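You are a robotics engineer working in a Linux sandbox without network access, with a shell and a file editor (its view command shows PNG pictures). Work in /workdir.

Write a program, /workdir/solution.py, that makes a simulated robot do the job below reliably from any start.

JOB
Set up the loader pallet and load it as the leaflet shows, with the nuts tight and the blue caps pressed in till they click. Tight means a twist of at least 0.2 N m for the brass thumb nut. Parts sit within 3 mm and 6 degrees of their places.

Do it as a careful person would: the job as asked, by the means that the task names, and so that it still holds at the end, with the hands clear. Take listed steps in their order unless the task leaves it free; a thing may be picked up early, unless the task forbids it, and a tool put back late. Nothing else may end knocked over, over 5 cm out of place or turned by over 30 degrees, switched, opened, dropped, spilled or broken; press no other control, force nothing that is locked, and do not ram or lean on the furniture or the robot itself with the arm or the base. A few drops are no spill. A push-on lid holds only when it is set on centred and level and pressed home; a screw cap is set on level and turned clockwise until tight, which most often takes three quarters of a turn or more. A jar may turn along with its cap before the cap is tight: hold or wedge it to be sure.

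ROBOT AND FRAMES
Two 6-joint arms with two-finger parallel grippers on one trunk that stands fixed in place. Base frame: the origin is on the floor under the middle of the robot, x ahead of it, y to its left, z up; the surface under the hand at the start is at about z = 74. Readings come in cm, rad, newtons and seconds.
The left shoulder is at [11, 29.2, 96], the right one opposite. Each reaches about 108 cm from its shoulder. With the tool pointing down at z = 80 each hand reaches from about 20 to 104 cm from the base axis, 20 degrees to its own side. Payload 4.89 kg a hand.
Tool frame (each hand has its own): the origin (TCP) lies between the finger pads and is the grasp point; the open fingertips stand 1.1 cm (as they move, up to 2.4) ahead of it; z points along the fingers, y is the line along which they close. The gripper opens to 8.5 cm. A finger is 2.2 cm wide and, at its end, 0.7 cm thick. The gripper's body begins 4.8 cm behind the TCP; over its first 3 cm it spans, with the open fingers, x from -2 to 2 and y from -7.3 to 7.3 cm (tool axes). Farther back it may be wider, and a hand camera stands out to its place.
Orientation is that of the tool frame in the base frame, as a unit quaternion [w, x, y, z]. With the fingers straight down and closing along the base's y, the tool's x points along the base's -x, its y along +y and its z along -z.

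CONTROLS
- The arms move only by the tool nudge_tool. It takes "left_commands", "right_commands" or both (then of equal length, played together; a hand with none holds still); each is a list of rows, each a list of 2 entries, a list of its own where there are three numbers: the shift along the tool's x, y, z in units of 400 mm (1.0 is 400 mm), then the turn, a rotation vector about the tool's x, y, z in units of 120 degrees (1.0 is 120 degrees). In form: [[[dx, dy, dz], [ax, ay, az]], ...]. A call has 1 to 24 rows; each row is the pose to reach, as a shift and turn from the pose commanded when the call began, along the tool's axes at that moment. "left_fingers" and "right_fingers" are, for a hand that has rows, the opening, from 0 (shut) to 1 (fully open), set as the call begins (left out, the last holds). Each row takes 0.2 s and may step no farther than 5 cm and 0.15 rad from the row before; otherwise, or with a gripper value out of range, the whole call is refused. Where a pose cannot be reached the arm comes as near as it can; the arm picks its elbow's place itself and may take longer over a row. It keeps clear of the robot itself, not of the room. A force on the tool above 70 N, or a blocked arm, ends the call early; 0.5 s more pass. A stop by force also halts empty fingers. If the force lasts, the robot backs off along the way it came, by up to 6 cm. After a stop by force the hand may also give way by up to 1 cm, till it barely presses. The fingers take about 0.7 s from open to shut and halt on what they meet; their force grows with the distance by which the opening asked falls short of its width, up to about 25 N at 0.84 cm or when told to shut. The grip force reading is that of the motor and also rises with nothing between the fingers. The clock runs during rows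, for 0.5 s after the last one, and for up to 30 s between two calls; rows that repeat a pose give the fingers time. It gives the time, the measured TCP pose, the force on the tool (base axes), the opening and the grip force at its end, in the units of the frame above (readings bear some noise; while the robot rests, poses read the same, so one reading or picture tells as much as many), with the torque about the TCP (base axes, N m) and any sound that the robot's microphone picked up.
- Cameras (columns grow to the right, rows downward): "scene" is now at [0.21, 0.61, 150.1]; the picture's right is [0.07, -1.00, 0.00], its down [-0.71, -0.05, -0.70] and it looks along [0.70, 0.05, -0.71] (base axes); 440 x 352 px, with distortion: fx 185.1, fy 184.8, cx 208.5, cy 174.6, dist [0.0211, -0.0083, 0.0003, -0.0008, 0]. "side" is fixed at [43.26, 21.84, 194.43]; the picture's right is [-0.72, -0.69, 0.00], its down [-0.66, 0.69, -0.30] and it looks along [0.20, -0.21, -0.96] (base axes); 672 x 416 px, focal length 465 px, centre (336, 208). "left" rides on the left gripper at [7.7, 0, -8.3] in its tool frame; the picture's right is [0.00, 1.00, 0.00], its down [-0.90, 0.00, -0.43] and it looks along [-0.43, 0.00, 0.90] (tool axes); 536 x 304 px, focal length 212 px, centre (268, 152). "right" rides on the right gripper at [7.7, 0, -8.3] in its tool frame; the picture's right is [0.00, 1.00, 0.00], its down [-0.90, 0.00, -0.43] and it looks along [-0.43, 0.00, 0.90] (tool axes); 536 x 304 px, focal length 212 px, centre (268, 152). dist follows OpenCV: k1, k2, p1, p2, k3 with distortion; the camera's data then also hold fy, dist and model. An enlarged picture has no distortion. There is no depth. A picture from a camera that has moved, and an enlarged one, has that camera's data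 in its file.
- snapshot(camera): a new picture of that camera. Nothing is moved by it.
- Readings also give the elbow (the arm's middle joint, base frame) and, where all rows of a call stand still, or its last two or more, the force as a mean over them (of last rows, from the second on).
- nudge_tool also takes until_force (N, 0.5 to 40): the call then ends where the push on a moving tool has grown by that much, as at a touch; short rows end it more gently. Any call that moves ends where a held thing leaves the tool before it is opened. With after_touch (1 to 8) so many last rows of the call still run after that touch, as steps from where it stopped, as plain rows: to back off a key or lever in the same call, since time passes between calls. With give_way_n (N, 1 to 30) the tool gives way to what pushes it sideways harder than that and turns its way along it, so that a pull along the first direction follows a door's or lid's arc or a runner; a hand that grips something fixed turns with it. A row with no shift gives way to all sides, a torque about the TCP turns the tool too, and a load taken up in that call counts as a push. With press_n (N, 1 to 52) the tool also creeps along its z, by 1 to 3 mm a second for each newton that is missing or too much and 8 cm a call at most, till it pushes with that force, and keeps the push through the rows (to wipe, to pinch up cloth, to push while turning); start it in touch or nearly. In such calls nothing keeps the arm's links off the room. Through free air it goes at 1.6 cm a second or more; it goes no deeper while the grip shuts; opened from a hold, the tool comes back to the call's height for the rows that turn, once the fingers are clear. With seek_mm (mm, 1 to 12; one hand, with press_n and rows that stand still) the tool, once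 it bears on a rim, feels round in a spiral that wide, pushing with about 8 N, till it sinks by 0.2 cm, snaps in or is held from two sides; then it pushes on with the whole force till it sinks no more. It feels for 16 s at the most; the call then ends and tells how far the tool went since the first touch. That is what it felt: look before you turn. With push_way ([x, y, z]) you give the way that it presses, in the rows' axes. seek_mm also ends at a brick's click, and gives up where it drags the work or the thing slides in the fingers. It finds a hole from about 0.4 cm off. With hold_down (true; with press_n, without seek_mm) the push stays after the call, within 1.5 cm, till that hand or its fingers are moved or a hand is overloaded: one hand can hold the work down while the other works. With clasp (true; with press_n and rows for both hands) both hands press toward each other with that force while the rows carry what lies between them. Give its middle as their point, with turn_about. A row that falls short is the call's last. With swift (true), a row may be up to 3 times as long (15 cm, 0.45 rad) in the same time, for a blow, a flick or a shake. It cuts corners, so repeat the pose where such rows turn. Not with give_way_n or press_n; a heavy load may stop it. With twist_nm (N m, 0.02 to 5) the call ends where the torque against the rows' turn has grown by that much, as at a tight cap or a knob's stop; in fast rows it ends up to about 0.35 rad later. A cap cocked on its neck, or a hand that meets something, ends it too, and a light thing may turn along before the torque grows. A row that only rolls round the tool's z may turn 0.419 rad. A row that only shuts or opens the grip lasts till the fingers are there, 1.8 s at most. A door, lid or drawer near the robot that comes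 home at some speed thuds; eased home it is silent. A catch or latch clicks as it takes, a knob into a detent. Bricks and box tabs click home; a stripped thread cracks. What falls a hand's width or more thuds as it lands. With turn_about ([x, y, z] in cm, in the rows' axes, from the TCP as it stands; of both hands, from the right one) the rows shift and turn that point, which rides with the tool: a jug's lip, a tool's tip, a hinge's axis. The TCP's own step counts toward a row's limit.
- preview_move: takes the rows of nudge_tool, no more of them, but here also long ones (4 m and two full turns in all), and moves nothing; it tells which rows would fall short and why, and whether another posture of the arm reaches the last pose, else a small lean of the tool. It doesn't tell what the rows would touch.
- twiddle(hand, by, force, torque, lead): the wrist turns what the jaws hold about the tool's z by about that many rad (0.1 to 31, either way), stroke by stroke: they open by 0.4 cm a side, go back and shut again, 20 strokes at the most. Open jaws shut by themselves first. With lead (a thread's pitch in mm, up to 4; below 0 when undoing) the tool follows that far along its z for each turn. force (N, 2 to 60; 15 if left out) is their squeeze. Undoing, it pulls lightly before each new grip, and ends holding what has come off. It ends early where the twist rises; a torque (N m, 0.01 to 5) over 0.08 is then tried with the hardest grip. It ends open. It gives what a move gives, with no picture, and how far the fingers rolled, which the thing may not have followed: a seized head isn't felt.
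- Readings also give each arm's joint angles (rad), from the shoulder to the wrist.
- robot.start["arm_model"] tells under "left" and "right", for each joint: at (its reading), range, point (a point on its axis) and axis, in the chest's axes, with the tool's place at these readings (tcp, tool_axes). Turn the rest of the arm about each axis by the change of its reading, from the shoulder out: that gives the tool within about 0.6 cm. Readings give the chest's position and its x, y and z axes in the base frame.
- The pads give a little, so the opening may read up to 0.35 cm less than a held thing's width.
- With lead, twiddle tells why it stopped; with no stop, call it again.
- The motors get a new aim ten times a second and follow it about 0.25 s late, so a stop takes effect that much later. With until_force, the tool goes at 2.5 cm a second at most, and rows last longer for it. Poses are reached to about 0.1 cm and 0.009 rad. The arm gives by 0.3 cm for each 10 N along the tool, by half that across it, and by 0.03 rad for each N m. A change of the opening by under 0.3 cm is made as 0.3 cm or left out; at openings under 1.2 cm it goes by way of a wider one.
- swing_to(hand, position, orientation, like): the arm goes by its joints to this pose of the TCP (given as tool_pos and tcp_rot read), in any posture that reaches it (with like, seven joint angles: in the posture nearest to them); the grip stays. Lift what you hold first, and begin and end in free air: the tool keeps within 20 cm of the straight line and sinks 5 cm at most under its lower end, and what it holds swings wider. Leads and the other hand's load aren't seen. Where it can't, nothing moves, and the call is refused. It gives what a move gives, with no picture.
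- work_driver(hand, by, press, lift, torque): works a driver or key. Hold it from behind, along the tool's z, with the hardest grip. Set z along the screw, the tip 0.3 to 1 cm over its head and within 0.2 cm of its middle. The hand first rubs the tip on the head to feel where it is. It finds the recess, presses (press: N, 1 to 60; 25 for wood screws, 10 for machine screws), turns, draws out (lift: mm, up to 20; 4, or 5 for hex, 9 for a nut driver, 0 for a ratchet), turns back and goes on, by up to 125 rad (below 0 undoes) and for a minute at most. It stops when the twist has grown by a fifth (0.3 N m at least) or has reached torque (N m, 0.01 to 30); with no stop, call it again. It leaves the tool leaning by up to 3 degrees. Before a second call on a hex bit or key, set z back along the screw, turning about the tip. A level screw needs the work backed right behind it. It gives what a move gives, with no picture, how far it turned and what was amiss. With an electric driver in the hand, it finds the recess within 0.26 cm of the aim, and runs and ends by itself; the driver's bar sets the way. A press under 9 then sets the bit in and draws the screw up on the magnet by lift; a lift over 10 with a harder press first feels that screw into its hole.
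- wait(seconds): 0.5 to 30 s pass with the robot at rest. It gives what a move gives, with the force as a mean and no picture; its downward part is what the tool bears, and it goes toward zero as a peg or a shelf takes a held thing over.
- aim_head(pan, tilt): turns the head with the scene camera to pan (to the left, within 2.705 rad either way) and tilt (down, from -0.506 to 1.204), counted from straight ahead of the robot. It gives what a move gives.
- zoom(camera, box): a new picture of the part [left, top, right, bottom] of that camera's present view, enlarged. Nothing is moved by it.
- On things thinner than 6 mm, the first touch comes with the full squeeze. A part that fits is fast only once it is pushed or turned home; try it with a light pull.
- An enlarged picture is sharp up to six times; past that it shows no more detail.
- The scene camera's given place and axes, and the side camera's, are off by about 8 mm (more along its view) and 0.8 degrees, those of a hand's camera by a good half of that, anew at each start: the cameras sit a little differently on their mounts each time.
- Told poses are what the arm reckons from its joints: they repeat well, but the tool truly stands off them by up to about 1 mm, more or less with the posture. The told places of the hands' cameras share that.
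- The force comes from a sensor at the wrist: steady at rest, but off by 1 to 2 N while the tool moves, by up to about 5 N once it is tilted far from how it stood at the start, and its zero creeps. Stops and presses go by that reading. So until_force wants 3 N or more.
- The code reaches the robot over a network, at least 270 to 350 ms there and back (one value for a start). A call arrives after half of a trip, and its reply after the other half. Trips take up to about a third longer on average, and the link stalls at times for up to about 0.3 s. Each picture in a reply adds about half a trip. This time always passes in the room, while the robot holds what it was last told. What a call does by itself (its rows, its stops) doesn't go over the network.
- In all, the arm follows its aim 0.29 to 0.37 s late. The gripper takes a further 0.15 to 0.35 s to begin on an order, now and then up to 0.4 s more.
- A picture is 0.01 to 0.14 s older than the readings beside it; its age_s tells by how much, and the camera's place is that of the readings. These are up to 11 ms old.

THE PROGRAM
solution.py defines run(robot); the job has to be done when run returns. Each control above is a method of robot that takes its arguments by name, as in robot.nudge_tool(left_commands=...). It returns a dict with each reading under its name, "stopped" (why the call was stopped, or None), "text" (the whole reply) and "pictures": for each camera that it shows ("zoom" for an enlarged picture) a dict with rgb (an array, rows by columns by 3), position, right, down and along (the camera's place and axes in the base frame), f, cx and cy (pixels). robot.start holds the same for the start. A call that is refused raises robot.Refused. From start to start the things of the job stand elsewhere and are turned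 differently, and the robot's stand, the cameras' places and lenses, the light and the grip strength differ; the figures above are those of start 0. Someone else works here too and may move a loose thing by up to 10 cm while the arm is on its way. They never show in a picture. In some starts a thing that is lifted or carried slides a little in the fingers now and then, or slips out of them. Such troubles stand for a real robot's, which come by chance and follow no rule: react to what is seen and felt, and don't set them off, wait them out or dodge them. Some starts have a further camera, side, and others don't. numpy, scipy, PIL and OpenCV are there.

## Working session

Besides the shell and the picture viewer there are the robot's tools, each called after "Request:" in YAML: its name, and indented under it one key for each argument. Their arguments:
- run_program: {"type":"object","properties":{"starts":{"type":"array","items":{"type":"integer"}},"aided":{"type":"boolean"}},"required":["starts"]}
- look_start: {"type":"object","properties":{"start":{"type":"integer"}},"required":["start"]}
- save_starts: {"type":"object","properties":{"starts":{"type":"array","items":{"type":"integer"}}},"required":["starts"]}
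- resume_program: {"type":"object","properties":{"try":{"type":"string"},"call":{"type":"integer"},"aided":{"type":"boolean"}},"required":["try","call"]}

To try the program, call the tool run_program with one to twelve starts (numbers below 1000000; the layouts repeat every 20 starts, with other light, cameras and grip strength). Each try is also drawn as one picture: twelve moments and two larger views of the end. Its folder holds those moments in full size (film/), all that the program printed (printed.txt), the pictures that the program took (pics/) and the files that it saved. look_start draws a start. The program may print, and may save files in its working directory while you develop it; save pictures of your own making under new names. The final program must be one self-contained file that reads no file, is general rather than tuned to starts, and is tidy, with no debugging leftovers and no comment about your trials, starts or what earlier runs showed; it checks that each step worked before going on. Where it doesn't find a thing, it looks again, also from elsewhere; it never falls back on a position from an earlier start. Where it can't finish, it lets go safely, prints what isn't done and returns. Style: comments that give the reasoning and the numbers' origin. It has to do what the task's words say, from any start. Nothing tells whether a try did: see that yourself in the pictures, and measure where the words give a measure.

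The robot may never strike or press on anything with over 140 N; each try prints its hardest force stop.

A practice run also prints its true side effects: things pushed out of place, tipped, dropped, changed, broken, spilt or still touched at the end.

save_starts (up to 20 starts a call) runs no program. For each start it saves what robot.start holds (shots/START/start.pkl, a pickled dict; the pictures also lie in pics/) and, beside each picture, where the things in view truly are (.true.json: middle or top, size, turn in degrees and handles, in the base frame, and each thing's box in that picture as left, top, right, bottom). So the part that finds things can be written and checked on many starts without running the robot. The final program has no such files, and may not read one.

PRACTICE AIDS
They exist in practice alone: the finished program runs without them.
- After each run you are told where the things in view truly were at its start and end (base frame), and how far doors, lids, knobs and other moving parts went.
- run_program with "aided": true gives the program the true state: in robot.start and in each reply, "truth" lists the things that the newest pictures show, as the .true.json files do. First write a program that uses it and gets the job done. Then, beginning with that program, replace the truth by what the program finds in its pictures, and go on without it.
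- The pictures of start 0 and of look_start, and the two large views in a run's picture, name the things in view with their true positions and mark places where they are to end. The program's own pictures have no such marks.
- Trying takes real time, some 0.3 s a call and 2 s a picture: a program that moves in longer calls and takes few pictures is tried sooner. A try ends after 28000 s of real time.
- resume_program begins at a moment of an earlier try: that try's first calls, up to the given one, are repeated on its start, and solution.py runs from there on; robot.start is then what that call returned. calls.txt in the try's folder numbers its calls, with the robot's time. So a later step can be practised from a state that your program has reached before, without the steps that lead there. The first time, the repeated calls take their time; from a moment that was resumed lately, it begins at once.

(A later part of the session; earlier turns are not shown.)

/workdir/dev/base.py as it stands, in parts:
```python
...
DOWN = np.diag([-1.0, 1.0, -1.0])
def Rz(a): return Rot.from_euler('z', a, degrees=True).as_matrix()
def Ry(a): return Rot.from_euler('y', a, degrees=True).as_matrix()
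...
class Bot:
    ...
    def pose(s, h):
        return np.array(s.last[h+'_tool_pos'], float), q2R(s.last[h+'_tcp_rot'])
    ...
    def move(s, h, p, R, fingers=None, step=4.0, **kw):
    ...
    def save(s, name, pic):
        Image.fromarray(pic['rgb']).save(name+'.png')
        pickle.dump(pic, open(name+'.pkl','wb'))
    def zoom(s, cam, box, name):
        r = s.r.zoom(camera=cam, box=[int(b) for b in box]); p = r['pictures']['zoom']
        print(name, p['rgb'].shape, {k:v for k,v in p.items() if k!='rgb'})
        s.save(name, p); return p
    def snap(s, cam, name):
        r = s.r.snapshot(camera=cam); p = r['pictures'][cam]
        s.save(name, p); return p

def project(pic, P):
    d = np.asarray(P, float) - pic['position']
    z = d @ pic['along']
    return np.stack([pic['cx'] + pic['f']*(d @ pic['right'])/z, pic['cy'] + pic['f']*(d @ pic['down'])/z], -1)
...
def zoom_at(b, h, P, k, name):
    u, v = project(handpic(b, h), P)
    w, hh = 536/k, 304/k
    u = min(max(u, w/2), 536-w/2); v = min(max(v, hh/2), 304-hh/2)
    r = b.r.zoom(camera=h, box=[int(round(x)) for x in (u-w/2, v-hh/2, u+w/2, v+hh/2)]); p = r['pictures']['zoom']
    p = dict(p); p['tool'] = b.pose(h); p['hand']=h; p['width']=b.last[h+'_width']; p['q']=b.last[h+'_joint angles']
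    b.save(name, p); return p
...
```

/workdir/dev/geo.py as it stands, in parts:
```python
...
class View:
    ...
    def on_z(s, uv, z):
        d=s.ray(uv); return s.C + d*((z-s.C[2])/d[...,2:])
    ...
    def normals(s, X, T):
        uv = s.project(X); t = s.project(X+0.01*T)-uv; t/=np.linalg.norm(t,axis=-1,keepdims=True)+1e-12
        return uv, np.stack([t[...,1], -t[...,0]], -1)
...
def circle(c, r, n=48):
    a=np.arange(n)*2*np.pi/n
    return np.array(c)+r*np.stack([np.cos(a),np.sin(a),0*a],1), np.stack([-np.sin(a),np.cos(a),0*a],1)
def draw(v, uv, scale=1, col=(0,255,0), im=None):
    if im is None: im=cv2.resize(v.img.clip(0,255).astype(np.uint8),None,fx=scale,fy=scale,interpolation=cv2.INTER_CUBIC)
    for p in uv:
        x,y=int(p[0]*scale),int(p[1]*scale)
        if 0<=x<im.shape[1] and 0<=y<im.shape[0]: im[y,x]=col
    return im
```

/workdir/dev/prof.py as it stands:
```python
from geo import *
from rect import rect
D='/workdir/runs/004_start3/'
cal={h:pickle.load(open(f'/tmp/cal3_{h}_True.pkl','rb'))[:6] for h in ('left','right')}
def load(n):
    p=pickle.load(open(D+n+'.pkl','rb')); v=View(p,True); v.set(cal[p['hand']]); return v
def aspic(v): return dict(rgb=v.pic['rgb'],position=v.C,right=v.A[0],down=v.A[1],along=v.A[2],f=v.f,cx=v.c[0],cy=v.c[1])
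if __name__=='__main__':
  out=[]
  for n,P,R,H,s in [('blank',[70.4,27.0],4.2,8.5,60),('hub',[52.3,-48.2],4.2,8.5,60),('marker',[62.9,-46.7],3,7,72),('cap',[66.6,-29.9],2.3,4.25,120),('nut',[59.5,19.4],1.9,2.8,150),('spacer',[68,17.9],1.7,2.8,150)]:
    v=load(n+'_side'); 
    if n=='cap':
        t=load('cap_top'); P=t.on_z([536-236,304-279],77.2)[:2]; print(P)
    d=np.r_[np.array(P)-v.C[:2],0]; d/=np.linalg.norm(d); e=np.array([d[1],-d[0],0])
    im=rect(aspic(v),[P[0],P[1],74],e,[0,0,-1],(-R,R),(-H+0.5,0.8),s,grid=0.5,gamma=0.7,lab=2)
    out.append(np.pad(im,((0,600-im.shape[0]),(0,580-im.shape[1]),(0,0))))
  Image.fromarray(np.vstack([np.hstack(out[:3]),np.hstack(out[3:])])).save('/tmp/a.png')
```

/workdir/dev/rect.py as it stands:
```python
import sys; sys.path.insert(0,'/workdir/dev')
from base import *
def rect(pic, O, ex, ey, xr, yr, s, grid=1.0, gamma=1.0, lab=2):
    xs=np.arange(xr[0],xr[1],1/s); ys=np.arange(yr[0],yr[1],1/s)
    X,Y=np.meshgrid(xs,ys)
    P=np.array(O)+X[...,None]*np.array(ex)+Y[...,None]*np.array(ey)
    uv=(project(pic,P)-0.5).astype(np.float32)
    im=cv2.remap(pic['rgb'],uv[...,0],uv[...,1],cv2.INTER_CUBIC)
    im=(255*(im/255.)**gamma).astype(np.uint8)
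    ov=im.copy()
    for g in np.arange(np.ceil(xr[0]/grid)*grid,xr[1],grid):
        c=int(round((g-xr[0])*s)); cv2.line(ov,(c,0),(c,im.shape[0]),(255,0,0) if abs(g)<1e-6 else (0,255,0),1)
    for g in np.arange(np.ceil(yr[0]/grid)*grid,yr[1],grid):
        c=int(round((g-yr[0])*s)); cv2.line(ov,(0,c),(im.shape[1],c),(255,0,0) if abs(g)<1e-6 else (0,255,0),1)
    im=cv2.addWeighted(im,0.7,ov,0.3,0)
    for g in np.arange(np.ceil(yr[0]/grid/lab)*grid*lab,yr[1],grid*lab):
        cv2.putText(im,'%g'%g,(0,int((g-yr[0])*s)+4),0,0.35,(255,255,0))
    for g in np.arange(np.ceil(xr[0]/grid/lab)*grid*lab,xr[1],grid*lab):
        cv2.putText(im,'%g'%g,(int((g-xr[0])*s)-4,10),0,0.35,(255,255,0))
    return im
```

View /tmp/a.png

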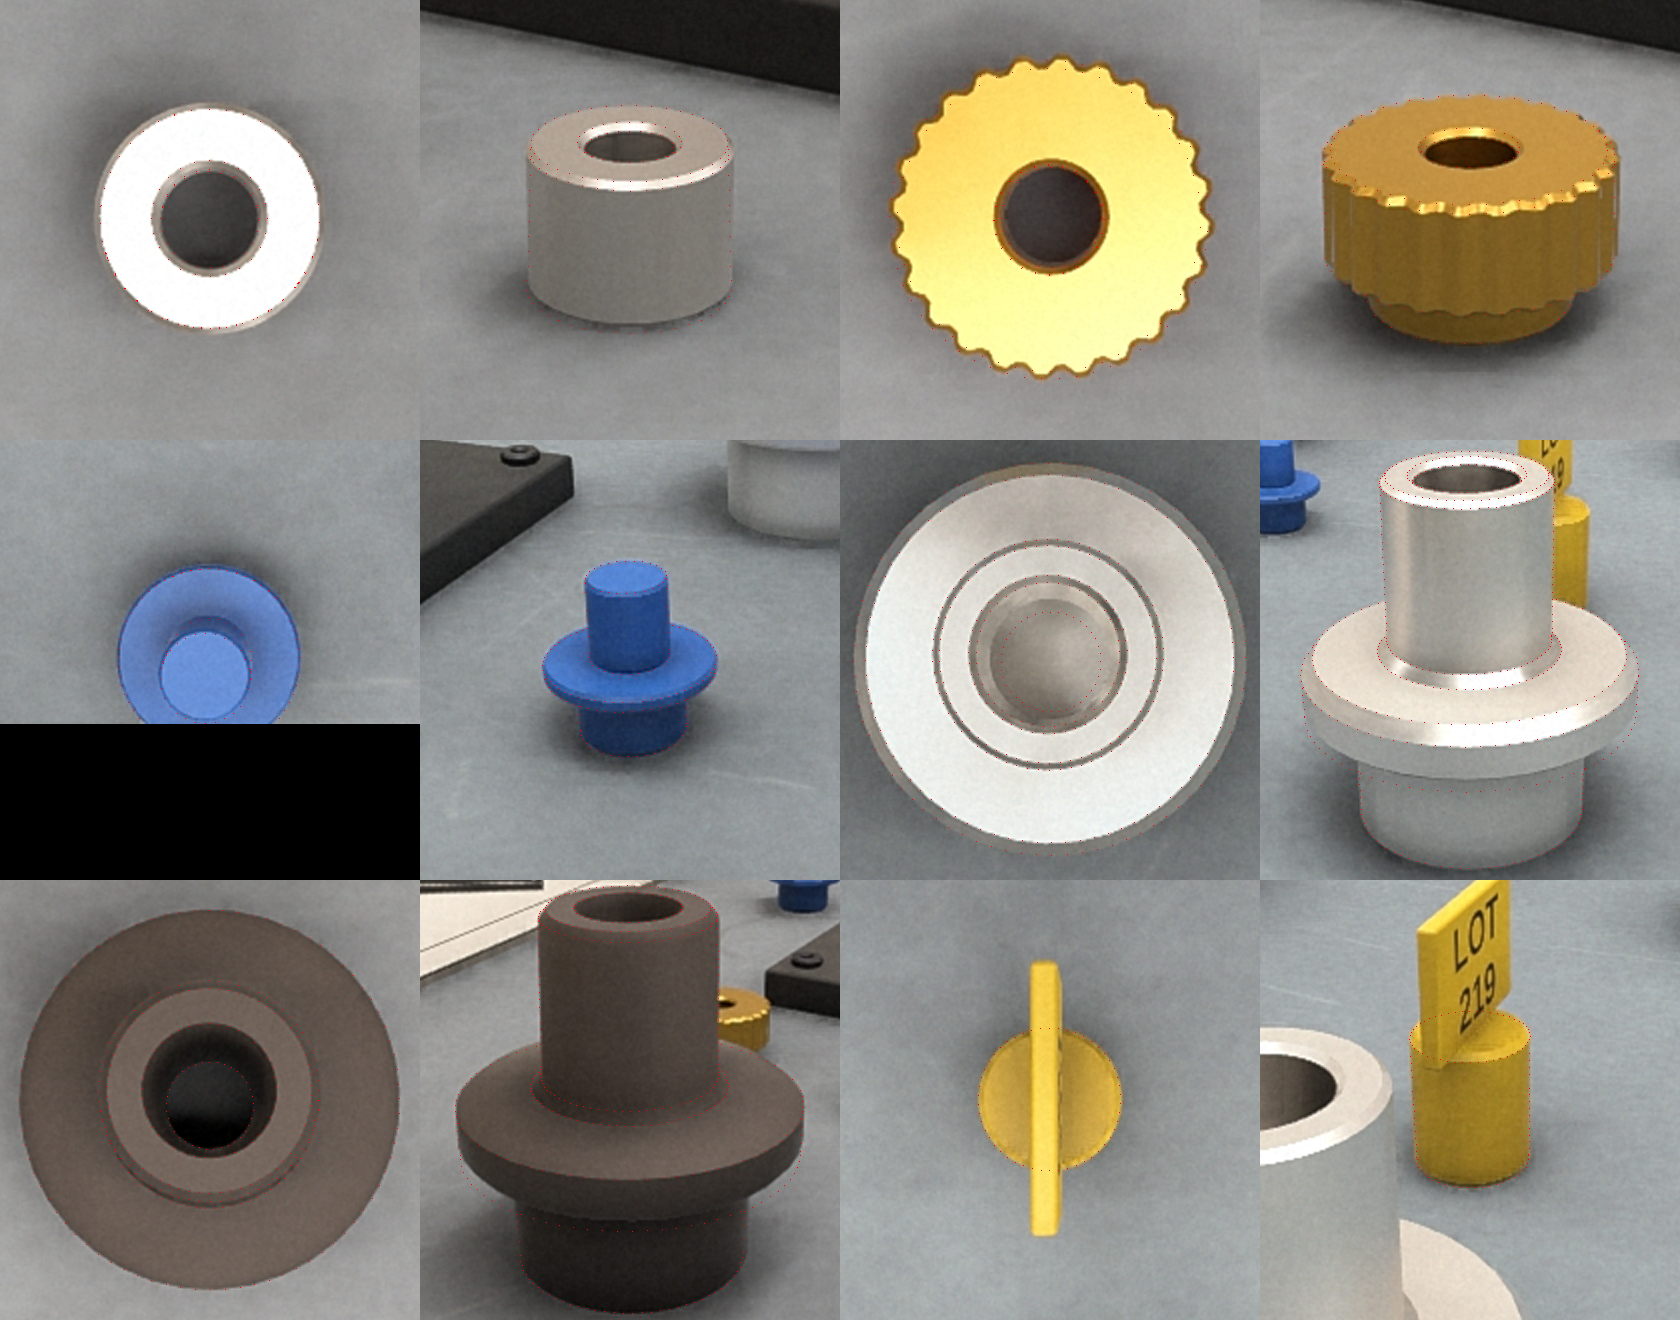

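```bash
cd /workdir/dev; cat > prof3.py <<'EOF'
from prof import *
from lathe import *
np.set_printoptions(suppress=True, linewidth=200, precision=3)
def poly(pts,z,step=0.3):
    X=[];T=[]
    for a,b in zip(pts,pts[1:]+pts[:1]):
        a=np.array(a,float);b=np.array(b,float);n=8
        for k in range(n): X.append(np.r_[a+(b-a)*(0.08+0.84*k/(n-1)),z]);T.append(np.r_[(b-a)/np.linalg.norm(b-a),0])
    return np.array(X),np.array(T)
def plate(g):
    L,W,ex,ey,pitch,dg,hx,hr,px,py,pr,ph=g
    parts=[poly([(L,-ey),(L,ey),(ex,W),(-ex,W),(-L,ey),(-L,-ey),(-ex,-W),(ex,-W)],0)]
    for c in (-pitch,0,pitch): parts.append(poly([(c+dg,0),(c,dg),(c-dg,0),(c,-dg)],0))
    for s in (-1,1): parts+= [circle([s*hx,0,0],hr,24),circle([s*px,s*py,ph],pr,24)]
    return np.vstack([p[0] for p in parts]),np.vstack([p[1] for p in parts])
v=load('plate_top')
e=np.array([np.cos(np.radians(80)),np.sin(np.radians(80)),0]); f=np.array([-e[1],e[0],0])
im1=rect(aspic(v),[45.6,11.6,75.8],e,-f,(-17,17),(-6,6),45,grid=1,lab=2)
v2=load('pal2')
im2=rect(aspic(v2),[63.98,-4.01,75.2],[0,-1,0],[-1,0,0],(-22,22),(-13,13),34.77,grid=1,lab=2,gamma=0.7)
W=min(im1.shape[1],im2.shape[1])
Image.fromarray(np.vstack([im1[:,:W],im2[:,:W]])).save('/tmp/a.png')
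EOF
python3 prof3.py
```

```text
(no output)
```

View /tmp/a.png

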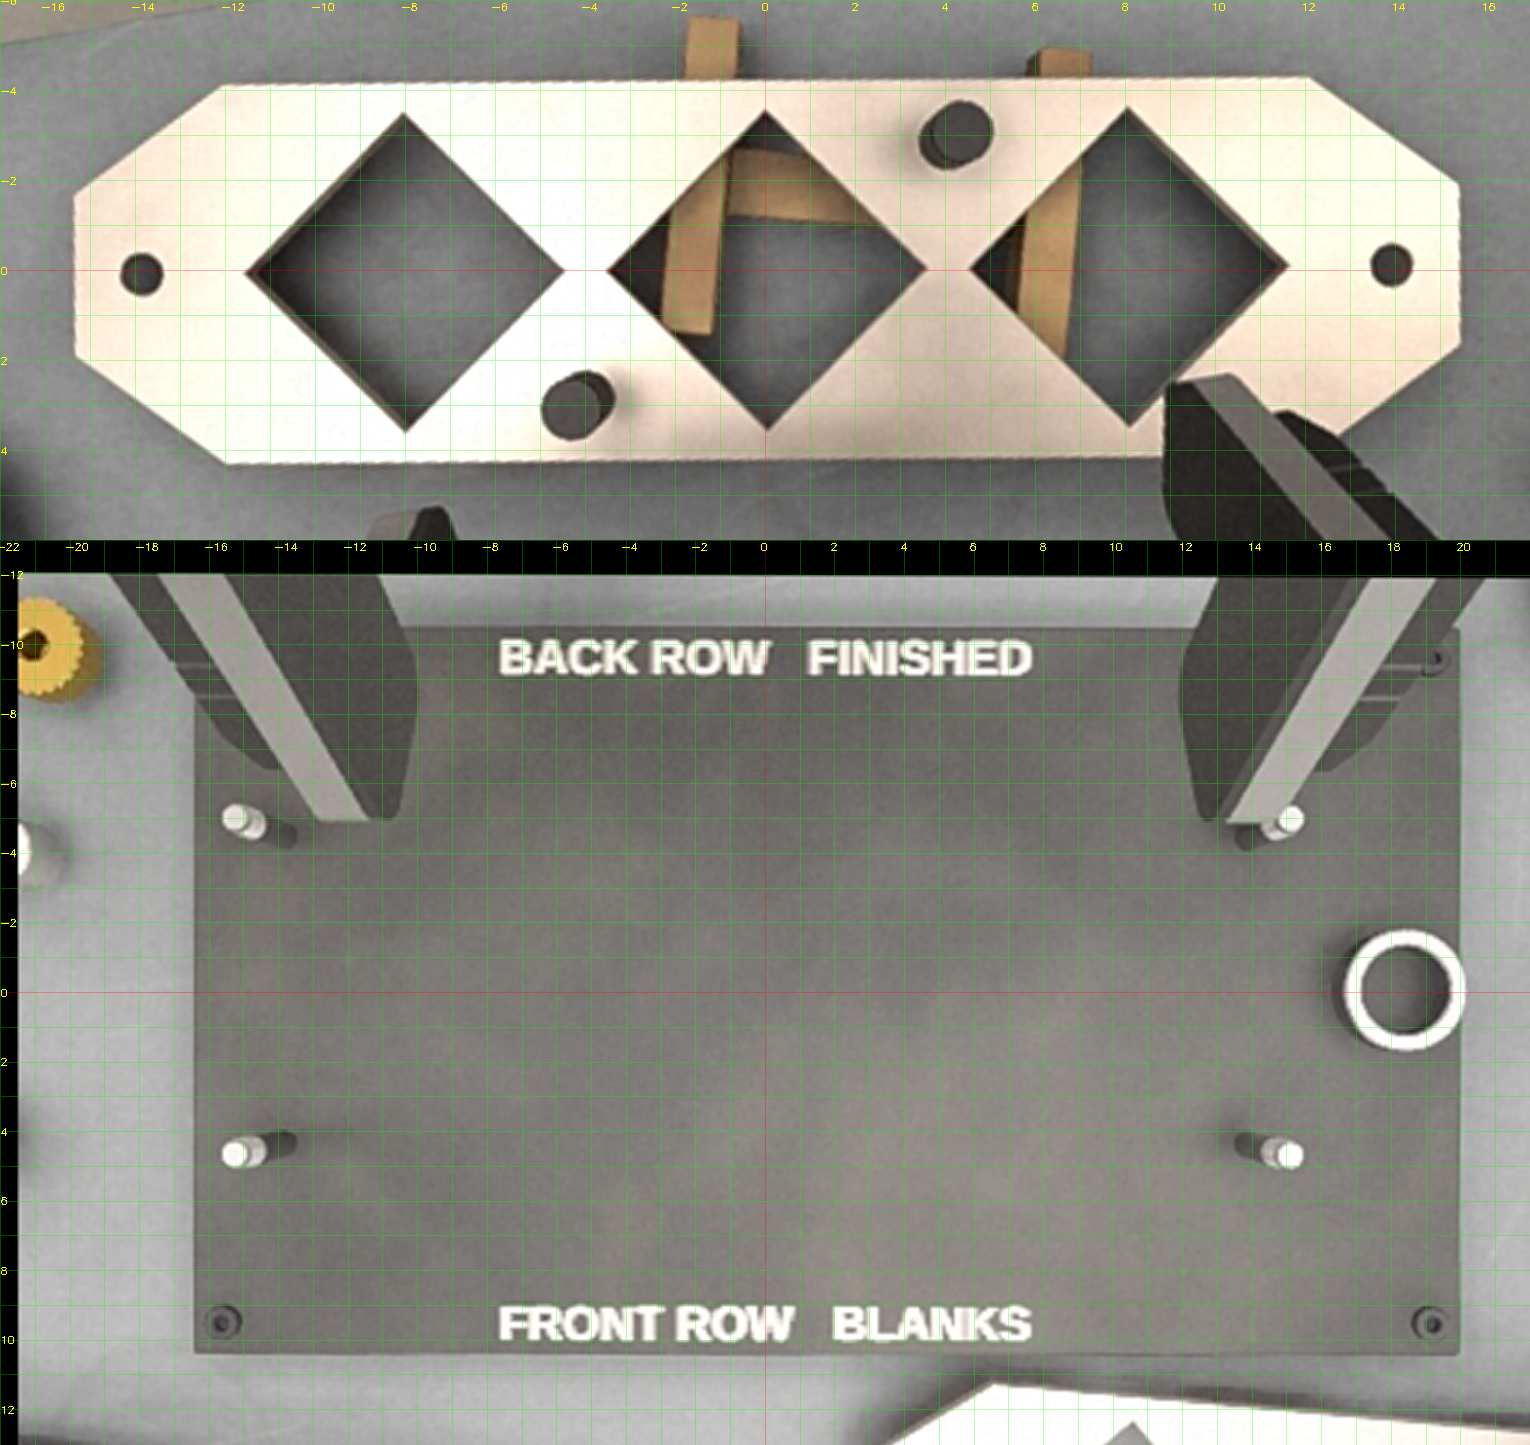

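```bash
cd /workdir/dev; python3 - <<'EOF'
exec(open('prof3.py').read().split("v=load('plate_top')")[0])
V=[load('plate_top'),load('plate_side')]
g=np.array([15.3,4.2,12,1.8,8,3.5,13.8,0.47,4,2.9,0.6,1.8]); x=np.r_[45.6,11.6,75.85,0,0,np.radians(79.6),g]
def pts(x):
    X,T=plate(x[6:]); R=rv([x[3],x[4],0])@rv([0,0,x[5]]); return X@R.T+x[:3],T@R.T
for reach in (5,4,3,2,2,1.5,1.5):
    M=[]
    for v in V:
        X,T=pts(x); uv,nn=v.normals(X,T); d,w=v.snap(uv,nn,reach,0.7); M.append((v,uv+d[:,None]*nn,nn,np.minimum(w/8,1)))
    o=least_squares(lambda x:np.concatenate([((v.project(pts(x)[0])-m)*nn).sum(1)*w for v,m,nn,w in M]),x,loss='cauchy',f_scale=0.4); x=o.x
    print(x[:3],np.degrees(x[3:6]),x[6:])
v=V[1]; X,T=pts(x); im=draw(v,v.project(X),3,(255,0,0)); im=draw(v,v.project(X-[0,0,0.5]),3,(0,0,255),im)
Image.fromarray(im[::-1,::-1][300:,:1200]).save('/tmp/a.png')
t=load('marker_top'); print(t.on_z(np.array([[536-237.5,304-87],[536-251.5,304-87],[536-238,304-224],[536-251.5,304-224]]),79.85))
EOF
cd /workdir; cat dev/base.py > solution.py; cat >> solution.py <<'EOF'

def tiles(b, h, name, k=2):
    p = dict(b.r.snapshot(camera=h)); 
    if name=='s0': print([k for k in p if k!='text'])
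    p = dict(p['pictures'][h]); p['tool']=b.pose(h); p['hand']=h; p['width']=b.last[h+'_width']
    p['tiles']=[]
    for i in range(k):
        for j in range(k):
            p['tiles'].append(b.r.zoom(camera=h, box=[536*j//k, 304*i//k, 536*(j+1)//k, 304*(i+1)//k])['pictures']['zoom'])
    pickle.dump(p, open(name+'.pkl','wb'))
def run(robot):
    b = Bot(robot)
    R = Ry(25) @ DOWN
    b.move('right', [50, -50, 112], DOWN)
    n=0
    for h, pos in [('left',[68,5,112]),('left',[72,38,106]),('right',[72,-45,106]),('right',[68,-15,112])]:
        b.move(h, pos, R); b.last = robot.wait(seconds=0.5)
        tiles(b, h, f's{n}'); n+=1
        if n==2: b.move('left', [50, 50, 112], DOWN)
EOF
```

```text
[45.591 11.629 75.91 ] [ 0.024 -0.129 80.42 ] [15.314  4.199 11.997  1.786  8.011  3.545 13.821  0.453  3.995  2.79   0.629  1.807]
[45.59  11.63  75.913] [ 0.031 -0.112 80.432] [15.312  4.2   11.993  1.784  8.008  3.545 13.818  0.466  4.001  2.789  0.627  1.807]
[45.59  11.63  75.913] [ 0.033 -0.105 80.433] [15.313  4.2   11.992  1.783  8.008  3.545 13.818  0.466  4.017  2.801  0.612  1.817]
[45.59  11.63  75.913] [ 0.035 -0.096 80.433] [15.313  4.2   11.992  1.783  8.007  3.545 13.818  0.466  4.02   2.804  0.608  1.82 ]
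[45.59  11.63  75.913] [ 0.034 -0.099 80.433] [15.313  4.2   11.992  1.782  8.007  3.545 13.818  0.466  4.021  2.804  0.607  1.821]
[45.59  11.63  75.913] [ 0.034 -0.101 80.433] [15.313  4.2   11.992  1.783  8.007  3.545 13.818  0.466  4.021  2.805  0.606  1.823]
[45.59  11.63  75.913] [ 0.035 -0.095 80.433] [15.313  4.2   11.992  1.783  8.007  3.545 13.818  0.466  4.02   2.806  0.606  1.822]
[[ 64.856 -46.472  79.85 ]
 [ 64.855 -46.875  79.85 ]
 [ 60.913 -46.472  79.85 ]
 [ 60.911 -46.86   79.85 ]]
```

View /tmp/a.png

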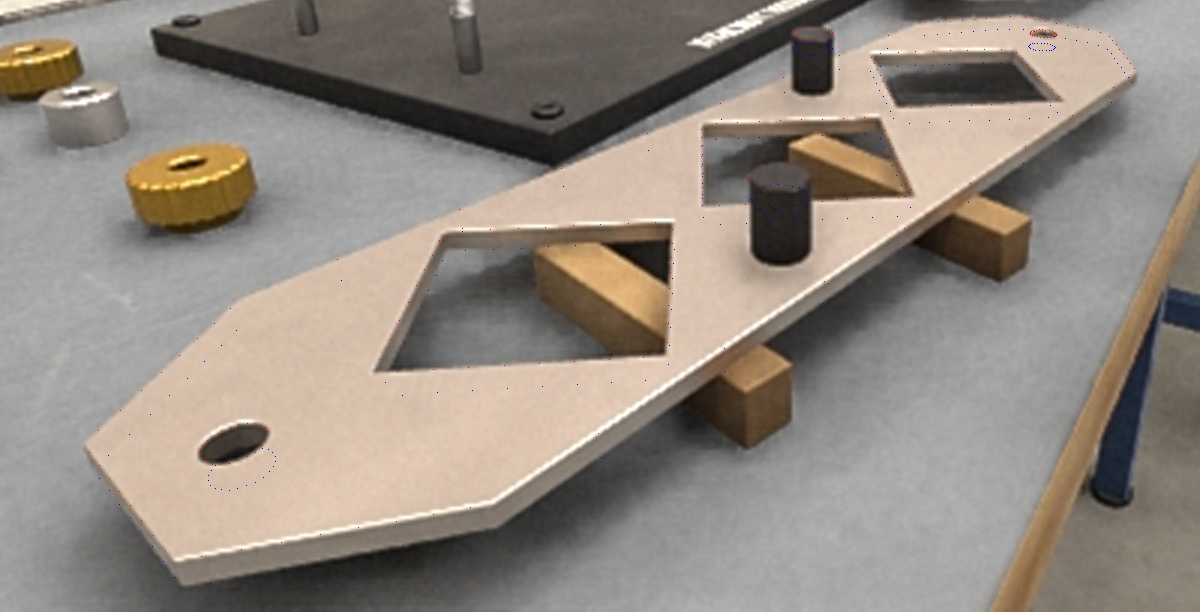

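Request:
run_program:
  starts: [0,6,14,16]

```text
start 0: the program ran to its end; ended at 33 s after 30 calls; force stops 0; side effects: none; picture: runs/006_start0/film.png
truly, at the start (base frame, cm): plate spacer middle [62.2, 45.6, 74.8], turned 7.0 degrees; plate spacer middle [67.1, 23.7, 74.8], turned 174.0 degrees; plate spacer middle [96.5, 35.9, 74.8], turned 52.0 degrees; plate spacer middle [61.1, 35.8, 74.7], turned 92.0 degrees; pocket plate middle [63.8, 45.5, 76.0], turned -113.0 degrees; pocket plate middle [59.9, -21.7, 76.5], turned -80.0 degrees; cast blank middle [84.8, 24.3, 77.7], turned -99.0 degrees; finished hub middle [91.1, -24.2, 77.6], turned -26.0 degrees; cast blank middle [100.3, 27.2, 77.7], turned -14.0 degrees; finished hub middle [91.0, -34.0, 77.6], turned 81.0 degrees; cast blank middle [85.7, 42.0, 77.7], turned -91.0 degrees; finished hub middle [82.9, -44.1, 77.6], turned 92.0 degrees; yellow lot marker middle [63.0, -43.7, 76.9], turned 95.0 degrees; brass thumb nut middle [93.2, 40.3, 74.8], turned -87.0 degrees; brass thumb nut middle [63.9, 3.9, 74.8], turned 88.0 degrees; brass thumb nut middle [92.3, 52.8, 74.8], turned 81.0 degrees
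truly, at the end (base frame, cm): plate spacer middle [62.2, 45.6, 74.8], turned 7.0 degrees; plate spacer middle [67.1, 23.7, 74.8], turned 174.0 degrees; plate spacer middle [96.5, 35.9, 74.8], turned 52.0 degrees; plate spacer middle [61.1, 35.8, 74.7], turned 92.0 degrees; pocket plate middle [63.8, 45.5, 76.0], turned -113.0 degrees; pocket plate middle [59.9, -21.7, 76.5], turned -80.0 degrees; cast blank middle [84.8, 24.3, 77.7], turned -99.0 degrees; finished hub middle [91.1, -24.2, 77.6], turned -26.0 degrees; cast blank middle [100.3, 27.2, 77.7], turned -14.0 degrees; finished hub middle [91.0, -34.0, 77.6], turned 81.0 degrees; cast blank middle [85.7, 42.0, 77.7], turned -91.0 degrees; finished hub middle [82.9, -44.1, 77.6], turned 92.0 degrees; yellow lot marker middle [63.0, -43.7, 76.9], turned 95.0 degrees; brass thumb nut middle [93.2, 40.3, 74.8], turned -87.0 degrees; brass thumb nut middle [63.9, 3.9, 74.8], turned 88.0 degrees; brass thumb nut middle [92.3, 52.8, 74.8], turned 81.0 degrees
move right [ 50 -50 112] -> [49.97, -50.04, 112.02] None [0.1, 0.2, 0.2] 8.53 []
move left [ 68   5 112] -> [67.76, 5.43, 111.77] None [-1.1, -3.0, -2.8] 8.53 []
['stopped', 'taken', 'pictures']
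move left [ 72  38 106] -> [71.84, 38.01, 105.93] None [-0.5, -3.0, -2.3] 8.53 []
move left [ 50  50 112] -> [50.04, 50.01, 112.11] None [0.0, 0.0, 0.0] 8.53 []
move right [ 72 -45 106] -> [71.86, -45.06, 106.07] None [-1.3, 0.9, -0.5] 8.53 []
move right [ 68 -15 112] -> [68.12, -15.0, 111.9] None [-1.1, 0.7, 0.0] 8.53 []

start 6: the program ran to its end; ended at 33 s after 30 calls; force stops 0; side effects: none; picture: runs/006_start6/film.png
truly, at the start (base frame, cm): plate spacer middle [73.3, 51.1, 74.8], turned -91.0 degrees; plate spacer middle [86.2, 19.1, 74.8], turned 50.0 degrees; plate spacer middle [68.1, 34.0, 74.8], turned -77.0 degrees; plate spacer middle [93.2, 24.2, 74.8], turned -18.0 degrees; pocket plate middle [58.6, 12.2, 76.5], turned -86.0 degrees; pocket plate middle [60.6, -20.9, 76.5], turned -94.0 degrees; cast blank middle [80.0, 37.1, 77.7], turned -107.0 degrees; finished hub middle [86.9, -31.0, 77.6], turned 2.0 degrees; cast blank middle [60.7, 36.2, 77.7], turned 111.0 degrees; finished hub middle [73.5, -31.3, 77.6], turned -73.0 degrees; cast blank middle [90.6, 36.3, 77.7], turned 32.0 degrees; finished hub middle [75.9, -56.6, 77.6], turned 26.0 degrees; yellow lot marker middle [66.7, -43.6, 76.9], turned -80.0 degrees; brass thumb nut middle [80.7, 19.6, 74.8], turned -97.0 degrees; brass thumb nut middle [73.7, 27.1, 74.8], turned 36.0 degrees; brass thumb nut middle [83.0, 27.2, 74.8], turned 58.0 degrees
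truly, at the end (base frame, cm): plate spacer middle [73.3, 51.1, 74.8], turned -91.0 degrees; plate spacer middle [86.2, 19.1, 74.8], turned 50.0 degrees; plate spacer middle [68.1, 34.0, 74.8], turned -77.0 degrees; plate spacer middle [93.2, 24.2, 74.8], turned -18.0 degrees; pocket plate middle [58.6, 12.2, 76.5], turned -86.0 degrees; pocket plate middle [60.6, -20.9, 76.5], turned -94.0 degrees; cast blank middle [80.0, 37.1, 77.7], turned -107.0 degrees; finished hub middle [86.9, -31.0, 77.6], turned 2.0 degrees; cast blank middle [60.7, 36.2, 77.7], turned 111.0 degrees; finished hub middle [73.5, -31.3, 77.6], turned -73.0 degrees; cast blank middle [90.6, 36.3, 77.7], turned 32.0 degrees; finished hub middle [75.9, -56.6, 77.6], turned 26.0 degrees; yellow lot marker middle [66.7, -43.6, 76.9], turned -80.0 degrees; brass thumb nut middle [80.7, 19.6, 74.8], turned -97.0 degrees; brass thumb nut middle [73.7, 27.1, 74.8], turned 36.0 degrees; brass thumb nut middle [83.0, 27.2, 74.8], turned 58.0 degrees
move right [ 50 -50 112] -> [49.96, -50.05, 112.1] None [-0.3, 0.9, 0.5] 8.51 []
move left [ 68   5 112] -> [67.76, 5.54, 111.8] None [0.3, -0.4, -0.1] 8.51 []
['stopped', 'taken', 'pictures']
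move left [ 72  38 106] -> [72.14, 37.88, 106.03] None [0.8, -0.5, -1.3] 8.51 []
move left [ 50  50 112] -> [50.07, 49.96, 112.02] None [-0.1, 0.0, -0.5] 8.51 []
move right [ 72 -45 106] -> [71.97, -45.03, 105.97] None [-1.8, 0.5, -0.9] 8.51 []
move right [ 68 -15 112] -> [68.04, -15.02, 112.06] None [-0.2, -0.4, -1.0] 8.51 []

start 14: the program ran to its end; ended at 34 s after 30 calls; force stops 0; side effects: none; picture: runs/006_start14/film.png
truly, at the start (base frame, cm): plate spacer middle [60.3, 41.9, 74.8], turned -177.0 degrees; plate spacer middle [49.8, 32.5, 74.8], turned 124.0 degrees; plate spacer middle [54.4, 44.9, 74.8], turned 73.0 degrees; plate spacer middle [73.5, 38.9, 74.8], turned 178.0 degrees; pocket plate middle [38.8, 19.9, 76.0], turned -93.0 degrees; pocket plate middle [38.7, -20.4, 76.5], turned -79.0 degrees; cast blank middle [61.0, 23.0, 77.7], turned -33.0 degrees; finished hub middle [66.0, -26.5, 77.6], turned -120.0 degrees; cast blank middle [60.8, 34.5, 77.7], turned -140.0 degrees; finished hub middle [84.6, -29.9, 77.6], turned -91.0 degrees; cast blank middle [61.9, 50.8, 77.7], turned 73.0 degrees; finished hub middle [62.8, -43.0, 77.6], turned 15.0 degrees; yellow lot marker middle [49.3, -35.5, 76.9], turned 102.0 degrees; brass thumb nut middle [42.3, 0.0, 74.8], turned -110.0 degrees; brass thumb nut middle [68.7, 25.8, 74.8], turned 92.0 degrees; brass thumb nut middle [72.1, 31.8, 74.8], turned 119.0 degrees
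truly, at the end (base frame, cm): plate spacer middle [60.3, 41.9, 74.8], turned -177.0 degrees; plate spacer middle [49.8, 32.5, 74.8], turned 124.0 degrees; plate spacer middle [54.4, 44.9, 74.8], turned 73.0 degrees; plate spacer middle [73.5, 38.9, 74.8], turned 178.0 degrees; pocket plate middle [38.8, 19.9, 76.0], turned -93.0 degrees; pocket plate middle [38.7, -20.4, 76.5], turned -79.0 degrees; cast blank middle [61.0, 23.0, 77.7], turned -33.0 degrees; finished hub middle [66.0, -26.5, 77.6], turned -120.0 degrees; cast blank middle [60.8, 34.5, 77.7], turned -140.0 degrees; finished hub middle [84.6, -29.9, 77.6], turned -91.0 degrees; cast blank middle [61.9, 50.8, 77.7], turned 73.0 degrees; finished hub middle [62.8, -43.0, 77.6], turned 15.0 degrees; yellow lot marker middle [49.3, -35.5, 76.9], turned 102.0 degrees; brass thumb nut middle [42.3, 0.0, 74.8], turned -110.0 degrees; brass thumb nut middle [68.7, 25.8, 74.8], turned 92.0 degrees; brass thumb nut middle [72.1, 31.8, 74.8], turned 119.0 degrees
move right [ 50 -50 112] -> [49.97, -49.99, 112.01] None [-0.4, 0.1, -0.3] 8.53 []
move left [ 68   5 112] -> [67.68, 5.58, 111.76] None [0.4, 1.1, -0.5] 8.53 []
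['stopped', 'taken', 'pictures']
move left [ 72  38 106] -> [71.87, 37.96, 105.85] None [0.0, 0.9, 0.5] 8.53 []
move left [ 50  50 112] -> [50.05, 50.01, 112.11] None [0.6, 0.4, 0.5] 8.53 []
move right [ 72 -45 106] -> [72.07, -45.0, 105.9] None [0.1, 1.1, 0.1] 8.53 []
move right [ 68 -15 112] -> [67.98, -15.01, 112.05] None [0.1, 1.0, 0.3] 8.53 []

start 16: the program ran to its end; ended at 30 s after 30 calls; force stops 0; side effects: none; picture: runs/006_start16/film.png
truly, at the start (base frame, cm): plate spacer middle [59.2, 9.8, 74.8], turned 72.0 degrees; plate spacer middle [69.7, 30.6, 74.8], turned 162.0 degrees; plate spacer middle [46.0, -10.4, 74.8], turned 32.0 degrees; plate spacer middle [62.3, 3.9, 74.8], turned 177.0 degrees; pocket plate middle [37.8, 9.7, 76.3], turned -86.0 degrees; pocket plate middle [56.6, -19.4, 76.3], turned 174.0 degrees; cast blank middle [72.1, -2.8, 77.7], turned 91.0 degrees; finished hub middle [70.8, -39.6, 77.6], turned -102.0 degrees; cast blank middle [60.7, 40.7, 77.7], turned 40.0 degrees; finished hub middle [64.3, -50.8, 77.6], turned 7.0 degrees; cast blank middle [52.3, 9.0, 77.7], turned 177.0 degrees; finished hub middle [52.7, -71.5, 77.6], turned -8.0 degrees; yellow lot marker middle [55.0, -39.5, 76.9], turned 172.0 degrees; brass thumb nut middle [52.6, 29.5, 74.8], turned -117.0 degrees; brass thumb nut middle [49.1, 19.8, 74.8], turned 98.0 degrees; brass thumb nut middle [78.2, 12.1, 74.8], turned 170.0 degrees
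truly, at the end (base frame, cm): plate spacer middle [59.2, 9.8, 74.8], turned 72.0 degrees; plate spacer middle [69.7, 30.6, 74.8], turned 162.0 degrees; plate spacer middle [46.0, -10.4, 74.8], turned 32.0 degrees; plate spacer middle [62.3, 3.9, 74.8], turned 177.0 degrees; pocket plate middle [37.8, 9.7, 76.3], turned -86.0 degrees; pocket plate middle [56.6, -19.4, 76.3], turned 174.0 degrees; cast blank middle [72.1, -2.8, 77.7], turned 91.0 degrees; finished hub middle [70.8, -39.6, 77.6], turned -102.0 degrees; cast blank middle [60.7, 40.7, 77.7], turned 40.0 degrees; finished hub middle [64.3, -50.8, 77.6], turned 7.0 degrees; cast blank middle [52.3, 9.0, 77.7], turned 177.0 degrees; finished hub middle [52.7, -71.5, 77.6], turned -8.0 degrees; yellow lot marker middle [55.0, -39.5, 76.9], turned 172.0 degrees; brass thumb nut middle [52.6, 29.5, 74.8], turned -117.0 degrees; brass thumb nut middle [49.1, 19.8, 74.8], turned 98.0 degrees; brass thumb nut middle [78.2, 12.1, 74.8], turned 170.0 degrees
move right [ 50 -50 112] -> [49.95, -50.05, 111.99] None [-0.2, -0.2, -0.5] 8.5 []
move left [ 68   5 112] -> [67.81, 5.48, 111.74] None [0.0, 0.2, 0.4] 8.5 []
['stopped', 'taken', 'pictures']
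move left [ 72  38 106] -> [71.95, 37.97, 106.08] None [-0.3, -0.5, -0.6] 8.5 []
move left [ 50  50 112] -> [49.93, 49.99, 111.96] None [1.1, -0.2, 0.5] 8.5 []
move right [ 72 -45 106] -> [71.98, -45.01, 105.99] None [0.2, -0.5, 0.3] 8.5 []
move right [ 68 -15 112] -> [67.99, -15.05, 112.06] None [0.8, -0.8, -0.6] 8.5 []
```

```bash
cd /workdir/dev; cat > sv.py <<'EOF'
from geo import *
def merge(p):
    k=int(round(len(p['tiles'])**0.5)); H,W=p['rgb'].shape[:2]
    big=np.zeros((H*k,W*k,3),np.float32)
    for n,t in enumerate(p['tiles']):
        i,j=divmod(n,k); ref=p['rgb'][H*i//k:H*(i+1)//k,W*j//k:W*(j+1)//k].astype(np.float32); a=t['rgb'].astype(np.float32)
        sm=cv2.resize(a,ref.shape[1::-1],interpolation=cv2.INTER_AREA); ok=(ref.max(2)<240)&(sm.max(2)<240)&(ref.min(2)>30)
        g=np.median(ref[ok]/sm[ok],axis=0)
        big[H*i:H*(i+1),W*j:W*(j+1)]=a*g
    q=dict(p); q['rgb']=big.clip(0,255).astype(np.uint8); q['f']=p['tiles'][0]['f']; q['cx']=p['cx']*k; q['cy']=p['cy']*k
    return q
if __name__=='__main__':
    ims=[merge(pickle.load(open(f'../runs/006_start{s}/s{n}.pkl','rb')))['rgb'][::-1,::-1] for s,n in [(0,1),(6,1),(16,3),(6,2)]]
    Image.fromarray(np.vstack([np.hstack(ims[:2]),np.hstack(ims[2:])])).resize((1900,1078)).save('/tmp/a.png')
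EOF
python3 sv.py
```

```text
(no output)
```

View /tmp/a.png

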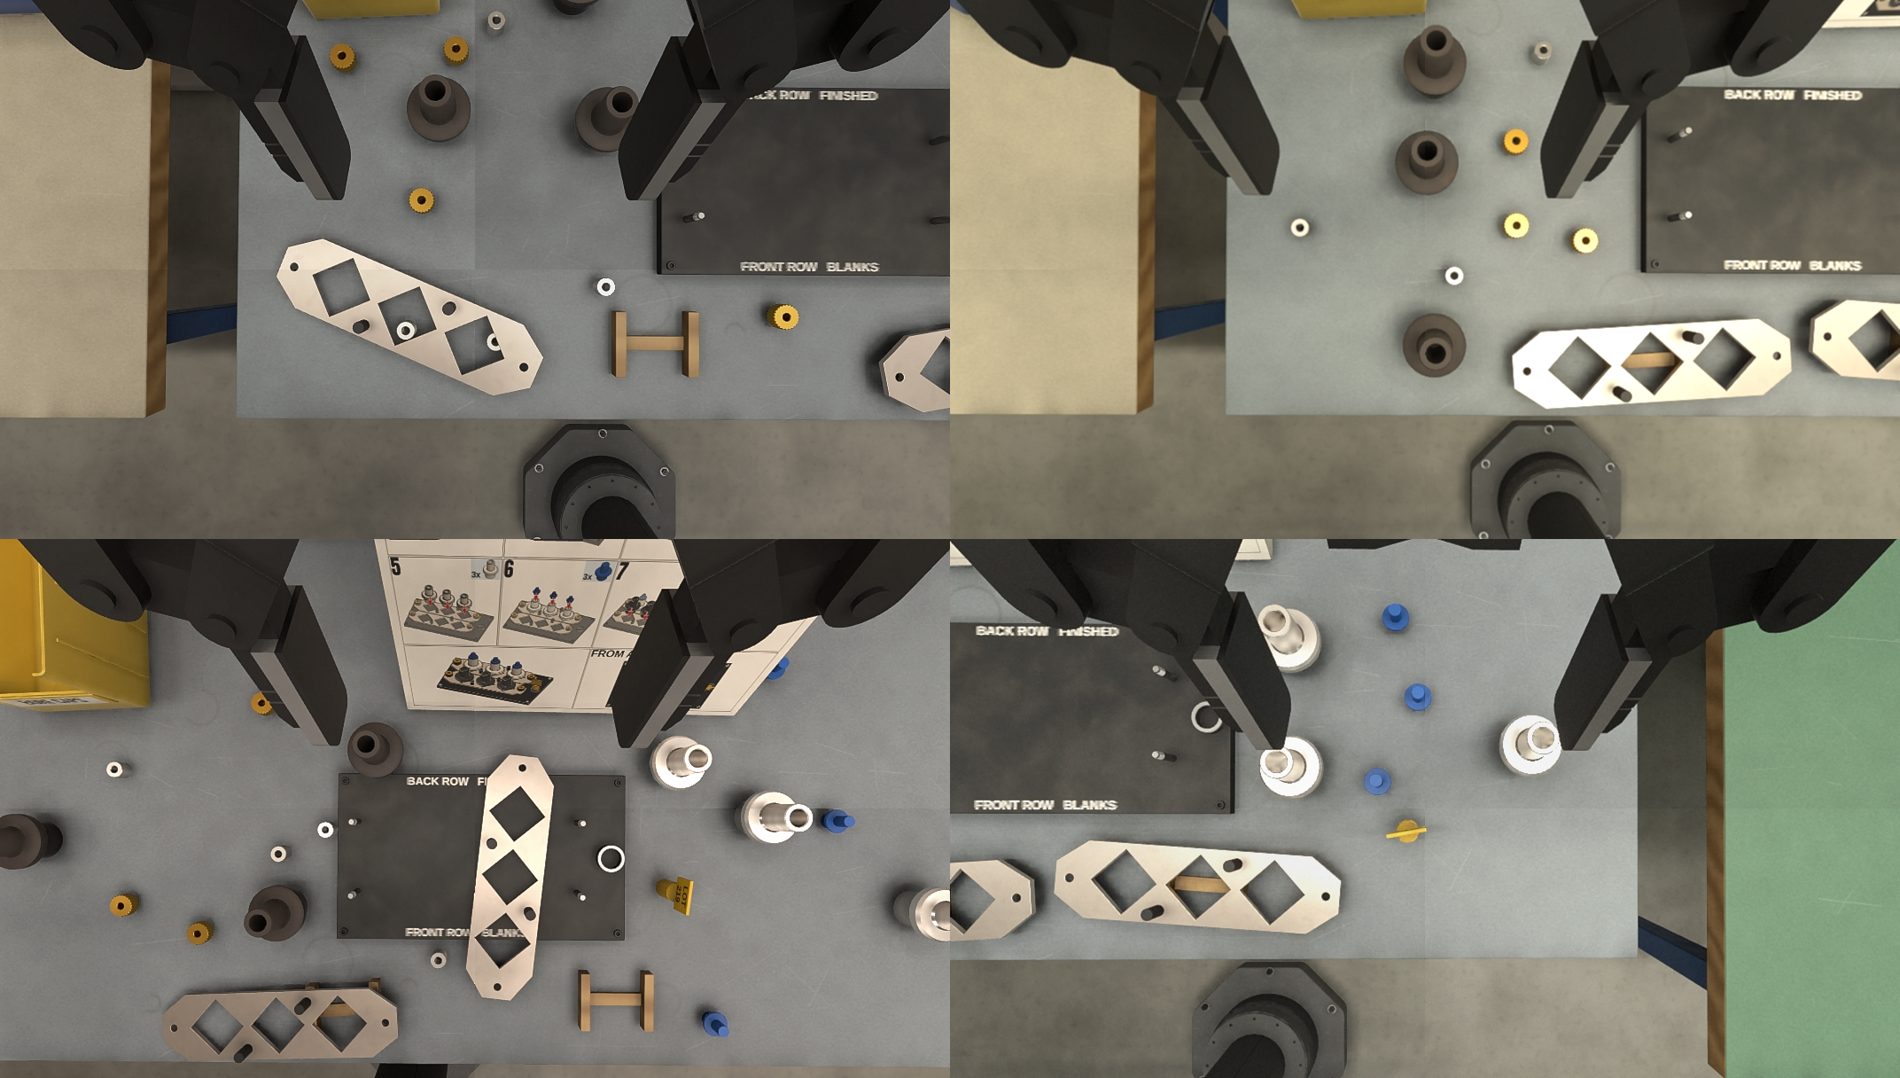

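```bash
cd /workdir; cat > dev/base2.py <<'EOF'

class Arm:
    def __init__(s, b, h):
        s.b, s.h = b, h; s.cmd = b.pose(h)
    def call(s, poses, fingers=None, tag='', **kw):
        p0, R0 = s.cmd
        rows = [[list(map(float, R0.T@(p-p0)/40)), list(map(float, Rot.from_matrix(R0.T@R).as_rotvec()/(2*np.pi/3)))] for p,R in poses]
        a = {s.h+'_commands': rows}
        if fingers is not None: a[s.h+'_fingers'] = float(np.clip(fingers/8.5,0,1))
        r = s.b.last = s.b.r.nudge_tool(**a, **kw)
        s.cmd = poses[-1]
        m = s.b.pose(s.h)
        if r['stopped'] or np.linalg.norm(m[0]-s.cmd[0])>0.3 or 'press_n' in kw: s.cmd = m
        if tag: s.say(tag)
        return r
    def say(s, tag):
        r=s.b.last; h=s.h
        extra=[l for l in r['text'].split('\n') if not l.startswith(('left','right','t:','chest','head'))]
        print(tag, r['t'], r[h+'_tool_pos'], 'F', r[h+'_force'], 'M', r[h+'_moment'], 'w', r[h+'_width'], r[h+'_grasp_force'], r['stopped'], extra)
    def go(s, p, R=None, fingers=None, step=4.5, hold=0, tag='', **kw):
        p=np.array(p,float); p0,R0=s.cmd; R = R0 if R is None else R
        w = Rot.from_matrix(R0.T@R).as_rotvec()
        n = max(1,int(math.ceil(max(np.linalg.norm(p-p0)/step, np.linalg.norm(w)/0.14))))
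        poses=[(p0+(p-p0)*k/n, R0@Rot.from_rotvec(w*k/n).as_matrix()) for k in range(1,n+1)]+[(p,R)]*hold
        for i in range(0,len(poses),24):
            r=s.call(poses[i:i+24], fingers, tag if i+24>=len(poses) else '', **kw)
        return r
    def grip(s, w, tag=''):
        return s.call([s.cmd]*3, w, tag)
    def rel(s, d, **kw): return s.go(s.cmd[0]+d, **kw)
def tip(w): return -3.27+np.sqrt(5.715**2-(w/2-0.5)**2)
EOF
cat dev/base.py dev/base2.py > solution.py; cat >> solution.py <<'EOF'

def run(robot):
    b = Bot(robot); L = Arm(b,'left'); Rr = Arm(b,'right')
    Rr.go([50,-50,108])
    L.go([64,0,82],DOWN,0)
    for ax in range(3):
        out=[]
        for k in range(8):
            d=np.zeros(3); d[ax]=0.025; r=L.rel(d); out.append(r['left_tool_pos'])
        print(out)
    L.go([64,0,78.5]); L.go([64,0,76.5],step=0.15,until_force=4,tag='touch'); b.last=robot.wait(seconds=1); L.say('w')
    L.rel([0,0,0.1],hold=3,tag='up'); L.rel([0,0,0.1],hold=3,tag='up'); L.rel([0,0,0.1],hold=3,tag='up')
    L.go([64,0,86],DOWN,3.2)
    studs=[[59.61,9.79],[68.40,9.78],[59.58,-17.81],[68.38,-17.82]]
    for k,(sp,off) in enumerate([([68.02,17.91],[0,0]),([55.1,36.4],[0.1,0]),([78.8,42.0],[0,0.15]),([76.4,35.7],[0.15,0.15])]):
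        L.go(sp+[88],DOWN,3.2); L.go(sp+[79]); L.go(sp+[74.3+tip(2)],step=1,tag='at'); L.grip(0,'grip')
        L.go(sp+[88],tag='lift'); zoom_at(b,'left',b.pose('left')[0]+[0,0,-2],4,f'held{k}')
        t=list(np.array(studs[k])+off)
        L.go(t+[88]); L.go(t+[78.15+0.3+tip(2)+0.3],hold=2,tag='over'); zoom_at(b,'left',b.pose('left')[0]+[0,0,-3],4,f'over{k}')
        r=L.go(t+[75.2+0.3+tip(2)-0.3],step=0.2,until_force=5,tag='down')
        if r['left_tool_pos'][2]>78.5:
            r=L.call([L.cmd]*5,press_n=10,seek_mm=4,tag='seek')
        L.grip(3.2,'open'); L.rel([0,0,5]); zoom_at(b,'left',studs[k]+[76],4,f'done{k}'); L.rel([0,0,4])
    # plate by a post
    a=np.radians(80.43); e=np.array([np.cos(a),np.sin(a),0]); f=np.array([-e[1],e[0],0]); C=np.array([45.59,11.63,75.9])
    post=C-4*e-2.8*f; d=(C-post)/np.linalg.norm(C-post); yaw=np.degrees(np.arctan2(d[1],d[0]))-90
    print(post,yaw)
    R=Rz(yaw)@DOWN
    L.go(post+[0,0,12],R,3); L.go(post+[0,0,0.2+tip(1.2)],step=2,tag='at'); L.grip(0,'grip'); L.rel([0,0,6],step=1,hold=3,tag='lift')
    b.last=robot.wait(seconds=0.5); zoom_at(b,'left',C,1,'plate_held')
    tgt=np.array([59.595,-4.01,0]); a2=np.arctan2(9.79+17.81,0.03); Q=Rz(np.degrees(a2-a))
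    p=tgt+Q@(post-C)
    L.go([p[0],p[1],78.15+0.5+0.5+0.2+tip(1.2)],Q@R,step=2,hold=3,tag='over'); b.last=robot.wait(seconds=0.5); zoom_at(b,'left',C,1,'plate_over')
    zoom_at(b,'left',studs[0]+[79],4,'plate_over_l'); zoom_at(b,'left',studs[2]+[79],4,'plate_over_r')
    L.rel([0,0,-2.3],step=0.2,until_force=5,tag='down'); zoom_at(b,'left',C,1,'plate_down')
    L.grip(3,'open'); L.rel([0,0,10]); zoom_at(b,'left',C,1,'plate_done')
EOF
```

```text
(no output)
```

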